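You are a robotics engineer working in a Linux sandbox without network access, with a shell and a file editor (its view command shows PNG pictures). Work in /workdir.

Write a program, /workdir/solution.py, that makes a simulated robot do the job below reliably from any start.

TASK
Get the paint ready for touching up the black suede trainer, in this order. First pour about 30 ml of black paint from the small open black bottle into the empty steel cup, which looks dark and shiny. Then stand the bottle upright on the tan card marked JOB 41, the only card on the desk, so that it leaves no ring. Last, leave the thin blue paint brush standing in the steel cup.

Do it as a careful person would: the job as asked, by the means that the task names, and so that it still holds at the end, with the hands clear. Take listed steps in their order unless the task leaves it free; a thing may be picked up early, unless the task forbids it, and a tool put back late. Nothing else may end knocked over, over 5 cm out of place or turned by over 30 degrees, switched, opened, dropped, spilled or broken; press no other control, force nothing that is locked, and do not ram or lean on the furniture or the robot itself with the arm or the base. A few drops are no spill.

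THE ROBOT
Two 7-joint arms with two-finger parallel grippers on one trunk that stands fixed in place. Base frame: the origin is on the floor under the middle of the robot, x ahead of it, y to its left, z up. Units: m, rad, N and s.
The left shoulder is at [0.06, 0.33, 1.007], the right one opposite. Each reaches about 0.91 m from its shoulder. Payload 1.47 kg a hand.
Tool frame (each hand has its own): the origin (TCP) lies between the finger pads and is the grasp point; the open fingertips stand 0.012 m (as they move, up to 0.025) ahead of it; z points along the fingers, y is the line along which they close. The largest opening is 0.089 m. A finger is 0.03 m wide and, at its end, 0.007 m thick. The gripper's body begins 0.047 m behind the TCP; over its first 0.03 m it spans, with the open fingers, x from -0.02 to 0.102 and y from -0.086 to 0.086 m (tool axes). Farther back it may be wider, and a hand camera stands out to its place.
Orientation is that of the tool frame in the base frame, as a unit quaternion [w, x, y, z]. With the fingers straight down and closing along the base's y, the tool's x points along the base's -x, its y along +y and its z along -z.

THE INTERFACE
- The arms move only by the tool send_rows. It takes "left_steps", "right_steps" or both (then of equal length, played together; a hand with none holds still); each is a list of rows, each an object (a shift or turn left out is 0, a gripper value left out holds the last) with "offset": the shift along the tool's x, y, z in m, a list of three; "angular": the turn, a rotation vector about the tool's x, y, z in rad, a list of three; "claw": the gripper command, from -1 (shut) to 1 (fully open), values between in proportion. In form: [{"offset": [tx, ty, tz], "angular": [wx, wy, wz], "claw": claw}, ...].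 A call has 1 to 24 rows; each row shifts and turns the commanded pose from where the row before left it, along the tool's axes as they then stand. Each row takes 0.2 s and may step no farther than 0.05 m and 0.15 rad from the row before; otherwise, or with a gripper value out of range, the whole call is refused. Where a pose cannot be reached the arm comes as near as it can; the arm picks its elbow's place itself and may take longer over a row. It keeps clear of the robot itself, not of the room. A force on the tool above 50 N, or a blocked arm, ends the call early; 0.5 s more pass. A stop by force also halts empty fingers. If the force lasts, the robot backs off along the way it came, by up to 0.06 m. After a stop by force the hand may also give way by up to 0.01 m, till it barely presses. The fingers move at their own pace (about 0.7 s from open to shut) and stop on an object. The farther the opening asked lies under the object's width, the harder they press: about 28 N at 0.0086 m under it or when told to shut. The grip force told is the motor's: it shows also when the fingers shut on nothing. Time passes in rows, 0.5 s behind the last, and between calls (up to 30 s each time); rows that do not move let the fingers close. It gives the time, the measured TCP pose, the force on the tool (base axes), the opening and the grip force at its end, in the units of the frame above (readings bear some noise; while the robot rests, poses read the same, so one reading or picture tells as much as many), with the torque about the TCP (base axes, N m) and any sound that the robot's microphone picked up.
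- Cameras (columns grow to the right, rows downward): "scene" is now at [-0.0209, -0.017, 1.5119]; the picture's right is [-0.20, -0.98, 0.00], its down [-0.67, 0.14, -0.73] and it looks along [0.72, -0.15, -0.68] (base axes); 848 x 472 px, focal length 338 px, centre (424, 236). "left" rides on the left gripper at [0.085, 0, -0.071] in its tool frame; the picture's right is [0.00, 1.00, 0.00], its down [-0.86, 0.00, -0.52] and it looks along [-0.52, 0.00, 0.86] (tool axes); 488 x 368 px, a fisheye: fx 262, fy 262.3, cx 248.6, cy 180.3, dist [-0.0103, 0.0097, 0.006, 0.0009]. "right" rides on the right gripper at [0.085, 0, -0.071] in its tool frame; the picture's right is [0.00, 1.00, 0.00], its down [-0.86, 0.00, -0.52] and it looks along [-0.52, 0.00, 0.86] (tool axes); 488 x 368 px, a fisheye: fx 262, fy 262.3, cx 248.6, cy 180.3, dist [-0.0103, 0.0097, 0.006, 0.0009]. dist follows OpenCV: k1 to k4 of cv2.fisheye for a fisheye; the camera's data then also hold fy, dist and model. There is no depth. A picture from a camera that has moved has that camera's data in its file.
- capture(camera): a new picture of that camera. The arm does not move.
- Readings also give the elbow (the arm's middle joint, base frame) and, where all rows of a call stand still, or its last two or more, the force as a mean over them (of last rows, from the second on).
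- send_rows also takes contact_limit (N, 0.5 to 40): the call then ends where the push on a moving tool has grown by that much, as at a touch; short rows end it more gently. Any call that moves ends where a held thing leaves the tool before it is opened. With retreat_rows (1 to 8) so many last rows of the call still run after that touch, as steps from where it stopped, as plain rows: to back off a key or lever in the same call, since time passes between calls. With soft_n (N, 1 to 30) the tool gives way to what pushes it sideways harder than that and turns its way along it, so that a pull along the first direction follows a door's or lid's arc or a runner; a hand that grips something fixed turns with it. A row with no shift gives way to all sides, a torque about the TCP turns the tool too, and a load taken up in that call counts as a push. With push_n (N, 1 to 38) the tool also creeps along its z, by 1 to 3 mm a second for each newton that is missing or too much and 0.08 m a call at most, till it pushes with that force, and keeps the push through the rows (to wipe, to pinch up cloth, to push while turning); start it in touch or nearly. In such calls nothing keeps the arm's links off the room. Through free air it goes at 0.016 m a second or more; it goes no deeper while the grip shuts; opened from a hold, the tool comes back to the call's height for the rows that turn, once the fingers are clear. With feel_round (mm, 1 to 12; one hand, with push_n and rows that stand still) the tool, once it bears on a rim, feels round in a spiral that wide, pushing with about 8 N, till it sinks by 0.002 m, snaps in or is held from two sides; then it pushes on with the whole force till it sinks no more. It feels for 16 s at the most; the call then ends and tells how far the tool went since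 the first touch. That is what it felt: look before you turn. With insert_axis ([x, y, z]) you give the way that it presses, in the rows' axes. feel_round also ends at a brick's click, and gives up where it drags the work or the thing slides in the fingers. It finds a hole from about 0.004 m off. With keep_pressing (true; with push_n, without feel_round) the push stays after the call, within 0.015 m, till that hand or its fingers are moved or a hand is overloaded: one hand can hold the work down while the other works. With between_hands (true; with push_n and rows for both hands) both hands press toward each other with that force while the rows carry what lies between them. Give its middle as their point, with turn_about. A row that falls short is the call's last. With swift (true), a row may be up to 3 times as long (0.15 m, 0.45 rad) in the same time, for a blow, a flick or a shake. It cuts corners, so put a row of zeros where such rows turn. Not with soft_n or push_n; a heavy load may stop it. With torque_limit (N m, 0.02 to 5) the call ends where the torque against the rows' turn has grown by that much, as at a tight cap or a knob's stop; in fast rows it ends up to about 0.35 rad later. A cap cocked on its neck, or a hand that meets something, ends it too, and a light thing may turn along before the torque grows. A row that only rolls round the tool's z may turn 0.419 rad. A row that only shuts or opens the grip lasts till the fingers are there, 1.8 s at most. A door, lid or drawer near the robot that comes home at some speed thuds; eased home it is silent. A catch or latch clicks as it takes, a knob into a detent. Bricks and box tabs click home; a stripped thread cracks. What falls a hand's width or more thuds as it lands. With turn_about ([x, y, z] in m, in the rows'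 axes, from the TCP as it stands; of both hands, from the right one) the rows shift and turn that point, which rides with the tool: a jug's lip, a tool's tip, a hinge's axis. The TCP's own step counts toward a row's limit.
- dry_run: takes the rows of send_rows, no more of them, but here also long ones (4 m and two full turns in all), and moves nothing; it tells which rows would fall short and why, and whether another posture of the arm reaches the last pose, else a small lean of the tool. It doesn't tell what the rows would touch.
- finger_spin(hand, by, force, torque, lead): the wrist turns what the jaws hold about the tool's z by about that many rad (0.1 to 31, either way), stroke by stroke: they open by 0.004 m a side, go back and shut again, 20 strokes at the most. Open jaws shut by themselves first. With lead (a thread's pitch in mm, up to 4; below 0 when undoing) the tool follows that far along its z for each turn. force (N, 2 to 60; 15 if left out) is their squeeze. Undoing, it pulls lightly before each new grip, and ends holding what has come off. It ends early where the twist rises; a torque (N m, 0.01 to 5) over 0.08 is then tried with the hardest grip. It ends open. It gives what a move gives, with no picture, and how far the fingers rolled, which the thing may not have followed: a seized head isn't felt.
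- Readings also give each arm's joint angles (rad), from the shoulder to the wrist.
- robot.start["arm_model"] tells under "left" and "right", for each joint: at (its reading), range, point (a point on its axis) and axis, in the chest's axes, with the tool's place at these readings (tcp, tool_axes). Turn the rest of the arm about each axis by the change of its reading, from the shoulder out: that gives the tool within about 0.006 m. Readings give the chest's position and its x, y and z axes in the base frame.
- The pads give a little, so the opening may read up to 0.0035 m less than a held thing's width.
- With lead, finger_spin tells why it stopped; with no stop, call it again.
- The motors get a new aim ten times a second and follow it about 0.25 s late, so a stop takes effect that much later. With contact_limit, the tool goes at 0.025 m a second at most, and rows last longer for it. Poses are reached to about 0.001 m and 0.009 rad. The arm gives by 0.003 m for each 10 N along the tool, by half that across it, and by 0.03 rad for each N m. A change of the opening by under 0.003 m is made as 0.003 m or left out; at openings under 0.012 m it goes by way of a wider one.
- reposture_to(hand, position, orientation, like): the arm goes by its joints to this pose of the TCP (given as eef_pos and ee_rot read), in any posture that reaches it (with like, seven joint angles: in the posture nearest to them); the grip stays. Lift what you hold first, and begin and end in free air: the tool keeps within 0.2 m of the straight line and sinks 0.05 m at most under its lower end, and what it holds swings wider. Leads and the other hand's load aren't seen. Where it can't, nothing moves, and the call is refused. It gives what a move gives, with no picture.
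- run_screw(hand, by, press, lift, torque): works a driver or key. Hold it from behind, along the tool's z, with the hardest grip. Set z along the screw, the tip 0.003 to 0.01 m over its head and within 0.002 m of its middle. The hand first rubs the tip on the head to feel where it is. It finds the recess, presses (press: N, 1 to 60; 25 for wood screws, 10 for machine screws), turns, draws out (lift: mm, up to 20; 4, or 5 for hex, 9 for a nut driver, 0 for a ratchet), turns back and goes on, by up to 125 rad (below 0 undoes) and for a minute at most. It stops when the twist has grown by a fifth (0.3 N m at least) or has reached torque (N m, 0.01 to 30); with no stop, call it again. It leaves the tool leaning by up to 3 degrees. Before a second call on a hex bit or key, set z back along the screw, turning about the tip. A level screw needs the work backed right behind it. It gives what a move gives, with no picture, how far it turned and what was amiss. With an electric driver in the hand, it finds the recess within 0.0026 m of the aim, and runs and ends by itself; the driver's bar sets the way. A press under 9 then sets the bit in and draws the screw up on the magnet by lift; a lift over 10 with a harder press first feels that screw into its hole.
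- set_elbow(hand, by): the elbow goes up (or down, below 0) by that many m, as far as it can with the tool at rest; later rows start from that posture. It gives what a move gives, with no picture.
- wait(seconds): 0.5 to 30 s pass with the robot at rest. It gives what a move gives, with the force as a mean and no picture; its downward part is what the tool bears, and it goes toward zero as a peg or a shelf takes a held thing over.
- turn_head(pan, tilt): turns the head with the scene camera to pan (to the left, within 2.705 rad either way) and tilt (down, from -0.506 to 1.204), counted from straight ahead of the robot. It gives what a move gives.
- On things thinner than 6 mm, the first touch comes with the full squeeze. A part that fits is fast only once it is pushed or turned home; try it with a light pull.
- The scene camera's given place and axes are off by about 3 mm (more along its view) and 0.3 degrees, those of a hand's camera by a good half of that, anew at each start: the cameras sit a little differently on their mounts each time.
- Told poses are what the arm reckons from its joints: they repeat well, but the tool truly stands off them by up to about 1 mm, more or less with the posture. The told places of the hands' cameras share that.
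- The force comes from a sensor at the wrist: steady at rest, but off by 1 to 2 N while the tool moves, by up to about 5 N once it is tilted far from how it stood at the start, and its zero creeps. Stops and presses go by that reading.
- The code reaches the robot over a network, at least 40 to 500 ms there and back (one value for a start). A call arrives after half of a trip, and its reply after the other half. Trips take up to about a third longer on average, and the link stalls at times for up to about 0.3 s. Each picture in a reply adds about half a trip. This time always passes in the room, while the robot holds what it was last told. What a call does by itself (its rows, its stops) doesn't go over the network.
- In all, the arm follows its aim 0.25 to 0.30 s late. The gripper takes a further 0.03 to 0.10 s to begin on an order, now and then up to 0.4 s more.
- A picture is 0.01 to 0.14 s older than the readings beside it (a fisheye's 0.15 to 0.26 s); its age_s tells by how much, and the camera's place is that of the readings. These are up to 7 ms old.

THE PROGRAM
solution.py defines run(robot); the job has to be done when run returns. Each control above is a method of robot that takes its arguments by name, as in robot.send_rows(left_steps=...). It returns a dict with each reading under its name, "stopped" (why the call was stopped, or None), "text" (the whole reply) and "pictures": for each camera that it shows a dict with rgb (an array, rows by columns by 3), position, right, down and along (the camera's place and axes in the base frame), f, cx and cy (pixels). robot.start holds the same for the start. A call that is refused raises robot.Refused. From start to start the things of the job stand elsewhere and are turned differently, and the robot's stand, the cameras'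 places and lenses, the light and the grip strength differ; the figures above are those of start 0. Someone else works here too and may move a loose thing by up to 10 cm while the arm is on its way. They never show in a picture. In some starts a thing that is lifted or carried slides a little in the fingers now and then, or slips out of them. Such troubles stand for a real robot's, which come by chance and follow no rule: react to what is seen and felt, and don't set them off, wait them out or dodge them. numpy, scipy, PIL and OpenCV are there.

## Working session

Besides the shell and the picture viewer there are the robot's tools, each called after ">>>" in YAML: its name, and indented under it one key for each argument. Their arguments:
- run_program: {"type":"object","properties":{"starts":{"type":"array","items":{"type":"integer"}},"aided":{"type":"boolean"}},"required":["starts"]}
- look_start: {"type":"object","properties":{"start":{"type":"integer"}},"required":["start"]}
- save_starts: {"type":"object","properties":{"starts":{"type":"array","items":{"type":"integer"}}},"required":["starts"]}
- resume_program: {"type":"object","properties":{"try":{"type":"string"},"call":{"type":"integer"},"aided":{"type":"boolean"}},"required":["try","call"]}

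Start 0 reads:
time_s: 0.0
left_eef_pos: [0.3699, 0.1294, 1.1169]
left_ee_rot: [0.0, 0.0, 1.0, 0.0]
left_wrist_force: [0.0, 0.0, 0.0]
left_ft_torque: [0.0, 0.0, 0.0]
left_gripper_width: 0.0888
left_grasp_force: 0.0
left_joint angles: [1.051, -0.387, -0.368, 1.963, -0.136, 1.541, -2.431]
left_elbow: [0.0439, 0.3961, 1.297]
right_eef_pos: [0.419, -0.1952, 1.0762]
right_ee_rot: [0.0, 0.0, 1.0, 0.001]
right_wrist_force: [0.0, 0.0, 0.0]
right_ft_torque: [0.0, 0.0, 0.0]
right_gripper_width: 0.0888
right_grasp_force: 0.0
right_joint angles: [1.417, -0.525, -0.81, 2.037, -0.372, 1.489, -2.431]
right_elbow: [0.0799, -0.45, 1.2792]
chest position: [0.0, 0.0002, 1.0069]
chest axes: [[1.0, 0.0, 0.0], [0.0, 1.0, 0.0], [0.0, 0.0, 1.0]]
head pan, tilt: [-0.206, 0.75]
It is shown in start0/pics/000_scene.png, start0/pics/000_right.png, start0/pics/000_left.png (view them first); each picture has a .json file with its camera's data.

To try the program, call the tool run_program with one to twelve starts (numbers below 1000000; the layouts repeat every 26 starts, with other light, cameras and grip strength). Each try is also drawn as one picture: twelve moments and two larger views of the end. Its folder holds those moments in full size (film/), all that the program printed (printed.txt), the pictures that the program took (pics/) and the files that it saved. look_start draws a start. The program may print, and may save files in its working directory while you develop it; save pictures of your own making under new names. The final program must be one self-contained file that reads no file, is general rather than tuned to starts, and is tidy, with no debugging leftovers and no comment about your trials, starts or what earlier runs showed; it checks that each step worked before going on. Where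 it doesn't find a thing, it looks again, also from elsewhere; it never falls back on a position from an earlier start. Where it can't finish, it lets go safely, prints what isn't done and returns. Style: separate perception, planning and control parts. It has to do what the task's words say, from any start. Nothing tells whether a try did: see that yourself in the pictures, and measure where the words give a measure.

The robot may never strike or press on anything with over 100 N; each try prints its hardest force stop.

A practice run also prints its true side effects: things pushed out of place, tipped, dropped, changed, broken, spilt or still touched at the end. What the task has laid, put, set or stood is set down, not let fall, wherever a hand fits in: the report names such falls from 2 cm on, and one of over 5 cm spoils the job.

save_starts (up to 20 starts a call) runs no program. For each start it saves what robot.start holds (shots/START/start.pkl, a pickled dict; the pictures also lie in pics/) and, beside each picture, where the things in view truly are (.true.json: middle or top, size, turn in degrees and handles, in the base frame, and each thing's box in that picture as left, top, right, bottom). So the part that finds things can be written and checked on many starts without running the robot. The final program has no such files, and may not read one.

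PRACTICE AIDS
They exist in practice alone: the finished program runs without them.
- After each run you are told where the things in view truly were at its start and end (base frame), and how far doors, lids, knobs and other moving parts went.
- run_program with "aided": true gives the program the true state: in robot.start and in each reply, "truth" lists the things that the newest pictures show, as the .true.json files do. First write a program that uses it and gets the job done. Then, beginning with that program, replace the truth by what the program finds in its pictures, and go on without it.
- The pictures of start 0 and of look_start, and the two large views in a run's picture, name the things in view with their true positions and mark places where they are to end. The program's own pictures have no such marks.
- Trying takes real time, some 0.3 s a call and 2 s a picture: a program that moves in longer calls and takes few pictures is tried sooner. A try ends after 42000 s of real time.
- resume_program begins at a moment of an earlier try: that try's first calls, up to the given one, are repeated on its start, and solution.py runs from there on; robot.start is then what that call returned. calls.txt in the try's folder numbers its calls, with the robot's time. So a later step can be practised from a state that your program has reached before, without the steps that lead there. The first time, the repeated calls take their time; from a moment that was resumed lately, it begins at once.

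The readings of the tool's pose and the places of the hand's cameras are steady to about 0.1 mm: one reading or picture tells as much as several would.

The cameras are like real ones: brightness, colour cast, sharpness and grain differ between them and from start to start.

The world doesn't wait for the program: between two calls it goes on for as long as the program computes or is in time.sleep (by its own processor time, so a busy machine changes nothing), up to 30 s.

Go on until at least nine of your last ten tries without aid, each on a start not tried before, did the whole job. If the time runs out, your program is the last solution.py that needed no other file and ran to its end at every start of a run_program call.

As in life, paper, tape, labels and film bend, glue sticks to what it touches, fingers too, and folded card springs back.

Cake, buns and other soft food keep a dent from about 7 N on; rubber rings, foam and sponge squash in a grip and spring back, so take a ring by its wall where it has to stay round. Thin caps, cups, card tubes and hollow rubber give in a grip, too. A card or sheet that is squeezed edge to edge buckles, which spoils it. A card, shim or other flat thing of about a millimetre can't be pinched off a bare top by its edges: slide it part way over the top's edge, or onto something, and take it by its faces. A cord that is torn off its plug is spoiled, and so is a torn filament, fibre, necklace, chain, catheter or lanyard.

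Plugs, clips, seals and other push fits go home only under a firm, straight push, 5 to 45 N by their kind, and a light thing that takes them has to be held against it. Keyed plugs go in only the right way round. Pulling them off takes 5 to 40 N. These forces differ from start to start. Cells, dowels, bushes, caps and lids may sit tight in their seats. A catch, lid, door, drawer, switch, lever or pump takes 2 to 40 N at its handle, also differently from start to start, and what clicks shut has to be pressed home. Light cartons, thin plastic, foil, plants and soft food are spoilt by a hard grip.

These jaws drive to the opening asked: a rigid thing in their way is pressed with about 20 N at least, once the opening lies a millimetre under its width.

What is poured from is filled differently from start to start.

```bash
cd /workdir; ls -laR . | head -50; cat start0/pics/*.json; nproc; free -g; python3 -c "import numpy, scipy, cv2, PIL, sys; print(sys.version, numpy.__version__, scipy.__version__, cv2.__version__, PIL.__version__)"
```

```text
.:
total 16
drwxr-xr-x  4 agent agent 4096 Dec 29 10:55 .
drwxr-xr-x 22 root  root  4096 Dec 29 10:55 ..
drwxr-xr-x  2 agent agent 4096 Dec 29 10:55 pics
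drwxr-xr-x  3 agent agent 4096 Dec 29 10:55 start0

./pics:
total 8
drwxr-xr-x 2 agent agent 4096 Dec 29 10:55 .
drwxr-xr-x 4 agent agent 4096 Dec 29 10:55 ..

./start0:
total 12
drwxr-xr-x 3 agent agent 4096 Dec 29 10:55 .
drwxr-xr-x 4 agent agent 4096 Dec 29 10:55 ..
drwxr-xr-x 2 agent agent 4096 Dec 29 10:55 pics

./start0/pics:
total 1172
drwxr-xr-x 2 agent agent   4096 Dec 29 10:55 .
drwxr-xr-x 3 agent agent   4096 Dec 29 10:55 ..
-rw-r--r-- 1 agent agent    270 Jan  1  1970 000_left.json
-rw-r--r-- 1 agent agent 286352 Jan  1  1970 000_left.png
-rw-r--r-- 1 agent agent    273 Jan  1  1970 000_right.json
-rw-r--r-- 1 agent agent 303644 Jan  1  1970 000_right.png
-rw-r--r-- 1 agent agent    198 Jan  1  1970 000_scene.json
-rw-r--r-- 1 agent agent 582669 Jan  1  1970 000_scene.png
{"position": [0.2848, 0.13, 1.1872], "right": [-0.0002, 1.0, -0.0018], "down": [0.8562, 0.0011, 0.5165], "along": [0.5165, -0.0015, -0.8562], "f": 262.0, "cx": 248.6, "cy": 180.3, "fy": 262.3, "dist": [-0.0103, 0.0097, 0.006, 0.0009], "model": "fisheye", "age_s": 0.204}{"position": [0.3334, -0.1968, 1.1463], "right": [-0.0003, 1.0, -0.0003], "down": [0.8568, 0.0004, 0.5157], "along": [0.5157, -0.0001, -0.8568], "f": 262.0, "cx": 248.6, "cy": 180.3, "fy": 262.3, "dist": [-0.0103, 0.0097, 0.006, 0.0009], "model": "fisheye", "age_s": 0.205}{"position": [-0.0209, -0.017, 1.5119], "right": [-0.2049, -0.9788, 0.0], "down": [-0.6679, 0.1398, -0.731], "along": [0.7155, -0.1498, -0.6824], "f": 338.1, "cx": 424.0, "cy": 236.0, "age_s": 0.02}2
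               total        used        free      shared  buff/cache   available
Mem:               3           0           3           0           0           3
Swap:              0           0           0
3.13.15 (main, Aug  5 2026, 12:25:43) [GCC 15.3.0] 2.3.5 1.16.1 4.12.0 12.3.0
```

View /workdir/start0/pics/000_scene.png

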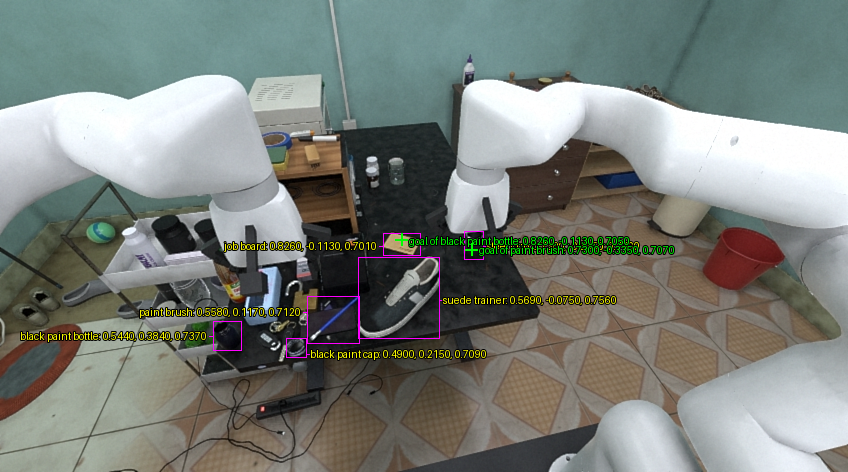

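View /workdir/start0/pics/000_right.png

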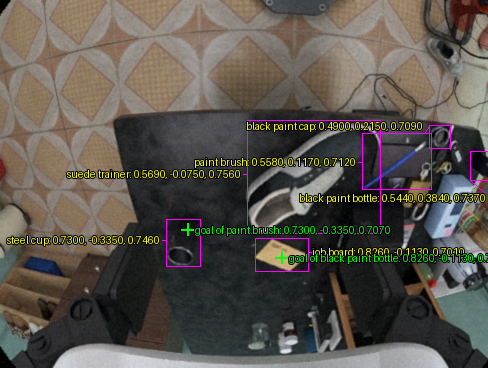

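View /workdir/start0/pics/000_left.png

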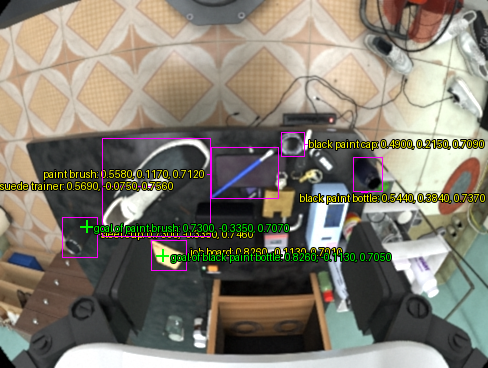

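>>> save_starts:
  starts: [0,1,2,3,4,5,6,7,8,9,10,11,12,13,14,15,16,17,18,19]

```text
shots/0: start.pkl, pics/000_scene.true.json, pics/000_right.true.json, pics/000_left.true.json
shots/1: start.pkl, pics/000_scene.true.json, pics/000_right.true.json, pics/000_left.true.json
shots/2: start.pkl, pics/000_scene.true.json, pics/000_right.true.json, pics/000_left.true.json
shots/3: start.pkl, pics/000_scene.true.json, pics/000_right.true.json, pics/000_left.true.json
shots/4: start.pkl, pics/000_scene.true.json, pics/000_right.true.json, pics/000_left.true.json
shots/5: start.pkl, pics/000_scene.true.json, pics/000_right.true.json, pics/000_left.true.json
shots/6: start.pkl, pics/000_scene.true.json, pics/000_right.true.json, pics/000_left.true.json
shots/7: start.pkl, pics/000_scene.true.json, pics/000_right.true.json, pics/000_left.true.json
shots/8: start.pkl, pics/000_scene.true.json, pics/000_right.true.json, pics/000_left.true.json
shots/9: start.pkl, pics/000_scene.true.json, pics/000_right.true.json, pics/000_left.true.json
shots/10: start.pkl, pics/000_scene.true.json, pics/000_right.true.json, pics/000_left.true.json
shots/11: start.pkl, pics/000_scene.true.json, pics/000_right.true.json, pics/000_left.true.json
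shots/12: start.pkl, pics/000_scene.true.json, pics/000_right.true.json, pics/000_left.true.json
shots/13: start.pkl, pics/000_scene.true.json, pics/000_right.true.json, pics/000_left.true.json
shots/14: start.pkl, pics/000_scene.true.json, pics/000_right.true.json, pics/000_left.true.json
shots/15: start.pkl, pics/000_scene.true.json, pics/000_right.true.json, pics/000_left.true.json
shots/16: start.pkl, pics/000_scene.true.json, pics/000_right.true.json, pics/000_left.true.json
shots/17: start.pkl, pics/000_scene.true.json, pics/000_right.true.json, pics/000_left.true.json
shots/18: start.pkl, pics/000_scene.true.json, pics/000_right.true.json, pics/000_left.true.json
shots/19: start.pkl, pics/000_scene.true.json, pics/000_right.true.json, pics/000_left.true.json
```

>>> look_start:
  start: 1

```text
time_s: 0.0
left_eef_pos: [0.4474, 0.671, 1.038]
left_ee_rot: [0.0, 0.0, 1.0, 0.0]
left_wrist_force: [0.0, 0.0, 0.0]
left_ft_torque: [0.0, 0.0, 0.0]
left_gripper_width: 0.0888
left_grasp_force: 0.0
left_joint angles: [-0.478, 0.131, -0.264, 1.684, 0.035, 1.33, 2.395]
left_elbow: [0.132, 0.383, 1.2912]
right_eef_pos: [0.4066, -0.2218, 1.0977]
right_ee_rot: [0.0, 0.0, 1.0, 0.0]
right_wrist_force: [0.0, 0.0, 0.0]
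right_ft_torque: [0.0, 0.0, 0.0]
right_gripper_width: 0.0888
right_grasp_force: 0.0
right_joint angles: [1.562, -0.721, -0.84, 2.011, -0.515, 1.649, -2.32]
right_elbow: [0.098, -0.4979, 1.25]
chest position: [0.0, -0.0002, 1.0071]
chest axes: [[1.0, 0.0004, 0.0], [-0.0004, 1.0, 0.0], [0.0, 0.0, 1.0]]
head pan, tilt: [-0.017, 1.035]
pictures: runs/002_start1/pics/000_scene.png, runs/002_start1/pics/000_right.png, runs/002_start1/pics/000_left.png
```

>>> save_starts:
  starts: [20,21,22,23,24,25,26,27,28,29,30,31,32,33,34,35,36,37,38,39]

```text
shots/20: start.pkl, pics/000_scene.true.json, pics/000_right.true.json, pics/000_left.true.json
shots/21: start.pkl, pics/000_scene.true.json, pics/000_right.true.json, pics/000_left.true.json
shots/22: start.pkl, pics/000_scene.true.json, pics/000_right.true.json, pics/000_left.true.json
shots/23: start.pkl, pics/000_scene.true.json, pics/000_right.true.json, pics/000_left.true.json
shots/24: start.pkl, pics/000_scene.true.json, pics/000_right.true.json, pics/000_left.true.json
shots/25: start.pkl, pics/000_scene.true.json, pics/000_right.true.json, pics/000_left.true.json
shots/26: start.pkl, pics/000_scene.true.json, pics/000_right.true.json, pics/000_left.true.json
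shots/27: start.pkl, pics/000_scene.true.json, pics/000_right.true.json, pics/000_left.true.json
shots/28: start.pkl, pics/000_scene.true.json, pics/000_right.true.json, pics/000_left.true.json
shots/29: start.pkl, pics/000_scene.true.json, pics/000_right.true.json, pics/000_left.true.json
shots/30: start.pkl, pics/000_scene.true.json, pics/000_right.true.json, pics/000_left.true.json
shots/31: start.pkl, pics/000_scene.true.json, pics/000_right.true.json, pics/000_left.true.json
shots/32: start.pkl, pics/000_scene.true.json, pics/000_right.true.json, pics/000_left.true.json
shots/33: start.pkl, pics/000_scene.true.json, pics/000_right.true.json, pics/000_left.true.json
shots/34: start.pkl, pics/000_scene.true.json, pics/000_right.true.json, pics/000_left.true.json
shots/35: start.pkl, pics/000_scene.true.json, pics/000_right.true.json, pics/000_left.true.json
shots/36: start.pkl, pics/000_scene.true.json, pics/000_right.true.json, pics/000_left.true.json
shots/37: start.pkl, pics/000_scene.true.json, pics/000_right.true.json, pics/000_left.true.json
shots/38: start.pkl, pics/000_scene.true.json, pics/000_right.true.json, pics/000_left.true.json
shots/39: start.pkl, pics/000_scene.true.json, pics/000_right.true.json, pics/000_left.true.json
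```

```bash
cd /workdir; ls shots/0 shots/0/pics; cat shots/0/pics/000_scene.true.json; echo; python3 -c "
import pickle
d=pickle.load(open('shots/0/start.pkl','rb'))
for k,v in d.items():
    if k=='pictures':
        for c,p in v.items(): print(c,{a:(b if a!='rgb' else b.shape) for a,b in p.items()})
    else: print(k,repr(v))
"
```

```text
shots/0:
pics
start.pkl

shots/0/pics:
000_left.json
000_left.png
000_left.true.json
000_right.json
000_right.png
000_right.true.json
000_scene.json
000_scene.png
000_scene.true.json
{"time_s": 0.0, "things": [{"name": "black paint bottle", "centre": [0.544, 0.384, 0.737], "size": [0.048, 0.048, 0.074], "yaw": 101.0, "tilt": 0, "foot_top_z": [0.7, 0.774], "box": [213, 321, 241, 350]}, {"name": "steel cup", "centre": [0.73, -0.335, 0.746], "size": [0.054, 0.052, 0.092], "yaw": 158.0, "tilt": 0, "foot_top_z": [0.7, 0.792], "box": [464, 231, 483, 259]}, {"name": "job board", "centre": [0.826, -0.113, 0.701], "size": [0.075, 0.11, 0.002], "yaw": 148.0, "tilt": 0, "foot_top_z": [0.7, 0.702], "box": [383, 233, 420, 255]}, {"name": "paint brush", "centre": [0.558, 0.117, 0.712], "size": [0.185, 0.008, 0.007], "yaw": 131.0, "tilt": 22, "foot_top_z": [0.707, 0.717], "box": [307, 296, 359, 343]}, {"name": "suede trainer", "centre": [0.569, -0.075, 0.756], "size": [0.282, 0.096, 0.113], "yaw": 125.0, "tilt": 0, "foot_top_z": [0.7, 0.813], "box": [358, 257, 439, 338]}, {"name": "black paint cap", "centre": [0.49, 0.215, 0.709], "size": [0.043, 0.043, 0.018], "yaw": 15.0, "tilt": 180, "foot_top_z": [0.7, 0.718], "box": [286, 338, 306, 357]}]}
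stopped None
text 'time_s: 0.0\nleft_eef_pos: [0.3699, 0.1294, 1.1169]\nleft_ee_rot: [0.0, 0.0, 1.0, 0.0]\nleft_wrist_force: [0.0, 0.0, 0.0]\nleft_ft_torque: [0.0, 0.0, 0.0]\nleft_gripper_width: 0.0888\nleft_grasp_force: 0.0\nleft_joint angles: [1.051, -0.387, -0.368, 1.963, -0.136, 1.541, -2.431]\nleft_elbow: [0.0439, 0.3961, 1.297]\nright_eef_pos: [0.419, -0.1952, 1.0762]\nright_ee_rot: [0.0, 0.0, 1.0, 0.001]\nright_wrist_force: [0.0, 0.0, 0.0]\nright_ft_torque: [0.0, 0.0, 0.0]\nright_gripper_width: 0.0888\nright_grasp_force: 0.0\nright_joint angles: [1.417, -0.525, -0.81, 2.037, -0.372, 1.489, -2.431]\nright_elbow: [0.0799, -0.45, 1.2792]\nchest position: [0.0, 0.0002, 1.0069]\nchest axes: [[1.0, 0.0, 0.0], [0.0, 1.0, 0.0], [0.0, 0.0, 1.0]]\nhead pan, tilt: [-0.206, 0.75]'
time_s 0.0
left_eef_pos [0.3699, 0.1294, 1.1169]
left_ee_rot [0.0, 0.0, 1.0, 0.0]
left_wrist_force [0.0, 0.0, 0.0]
left_ft_torque [0.0, 0.0, 0.0]
left_gripper_width 0.0888
left_grasp_force 0.0
left_joint angles [1.051, -0.387, -0.368, 1.963, -0.136, 1.541, -2.431]
left_elbow [0.0439, 0.3961, 1.297]
right_eef_pos [0.419, -0.1952, 1.0762]
right_ee_rot [0.0, 0.0, 1.0, 0.001]
right_wrist_force [0.0, 0.0, 0.0]
right_ft_torque [0.0, 0.0, 0.0]
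right_gripper_width 0.0888
right_grasp_force 0.0
right_joint angles [1.417, -0.525, -0.81, 2.037, -0.372, 1.489, -2.431]
right_elbow [0.0799, -0.45, 1.2792]
chest position [0.0, 0.0002, 1.0069]
chest axes [[1.0, 0.0, 0.0], [0.0, 1.0, 0.0], [0.0, 0.0, 1.0]]
head pan, tilt [-0.206, 0.75]
scene {'position': array([-0.0209, -0.017 ,  1.5119]), 'right': array([-0.2049, -0.9788,  0.    ]), 'down': array([-0.6679,  0.1398, -0.731 ]), 'along': array([ 0.7155, -0.1498, -0.6824]), 'f': 338.1, 'cx': 424.0, 'cy': 236.0, 'age_s': 0.02, 'rgb': (472, 848, 3)}
right {'position': array([ 0.3334, -0.1968,  1.1463]), 'right': array([-3.e-04,  1.e+00, -3.e-04]), 'down': array([8.568e-01, 4.000e-04, 5.157e-01]), 'along': array([ 5.157e-01, -1.000e-04, -8.568e-01]), 'f': 262.0, 'cx': 248.6, 'cy': 180.3, 'fy': 262.3, 'dist': array([-0.0103,  0.0097,  0.006 ,  0.0009]), 'model': 'fisheye', 'age_s': 0.205, 'rgb': (368, 488, 3)}
left {'position': array([0.2848, 0.13  , 1.1872]), 'right': array([-2.0e-04,  1.0e+00, -1.8e-03]), 'down': array([0.8562, 0.0011, 0.5165]), 'along': array([ 0.5165, -0.0015, -0.8562]), 'f': 262.0, 'cx': 248.6, 'cy': 180.3, 'fy': 262.3, 'dist': array([-0.0103,  0.0097,  0.006 ,  0.0009]), 'model': 'fisheye', 'age_s': 0.204, 'rgb': (368, 488, 3)}
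arm_model {'left': {'at': [1.05104, -0.38694, -0.36914, 1.96332, -0.13648, 1.5413, -2.43037], 'range': [[-3.05433, 3.05433], [-2.02458, 2.05949], [-3.05433, 3.05433], [-0.05236, 3.15905], [-3.05433, 3.05433], [-1.65806, 3.10669], [-3.05433, 3.05433]], 'point': [[0.06, 0.33, 0.0], [0.06, 0.33, 0.0], [0.0051, 0.426, 0.2713], [0.044, 0.396, 0.2898], [0.312, 0.1792, 0.3566], [0.312, 0.1792, 0.3566], [0.3696, 0.1295, 0.2597]], 'axis': [[0.0, 0.0, -1.0], [0.8679, 0.4967, 0.0], [0.1875, -0.3276, -0.926], [0.6435, 0.7532, -0.1362], [-0.7574, 0.6523, 0.029], [0.6526, 0.7577, -0.0001], [-0.0003, 0.0004, 1.0]], 'slides': [False, False, False, False, False, False, False], 'tcp': [0.3697, 0.1295, 0.1099], 'tool_axes': [[-1.0, -0.0002, -0.0003], [-0.0002, 1.0, -0.0004], [0.0003, -0.0004, -1.0]]}, 'right': {'at': [1.41721, -0.525, -0.81053, 2.03732, -0.37176, 1.48946, -2.43142], 'range': [[-3.05433, 3.05433], [-2.02458, 2.05949], [-3.05433, 3.05433], [-0.05236, 3.15905], [-3.05433, 3.05433], [-1.65806, 3.10669], [-3.05433, 3.05433]], 'point': [[0.06, -0.33, 0.0], [0.06, -0.33, 0.0], [0.0375, -0.4751, 0.2535], [0.0799, -0.45, 0.2717], [0.3615, -0.245, 0.3159], [0.3615, -0.245, 0.3159], [0.4191, -0.1953, 0.219]], 'axis': [[0.0, 0.0, 1.0], [-0.9882, 0.153, 0.0], [-0.0767, -0.4953, 0.8653], [-0.5851, 0.7251, 0.3632], [0.7556, 0.6501, -0.0808], [-0.6521, 0.7581, 0.0013], [-0.0005, 0.0013, -1.0]], 'slides': [False, False, False, False, False, False, False], 'tcp': [0.419, -0.1951, 0.0692], 'tool_axes': [[-1.0, -0.0002, 0.0005], [-0.0002, 1.0, 0.0013], [-0.0005, 0.0013, -1.0]]}}
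```

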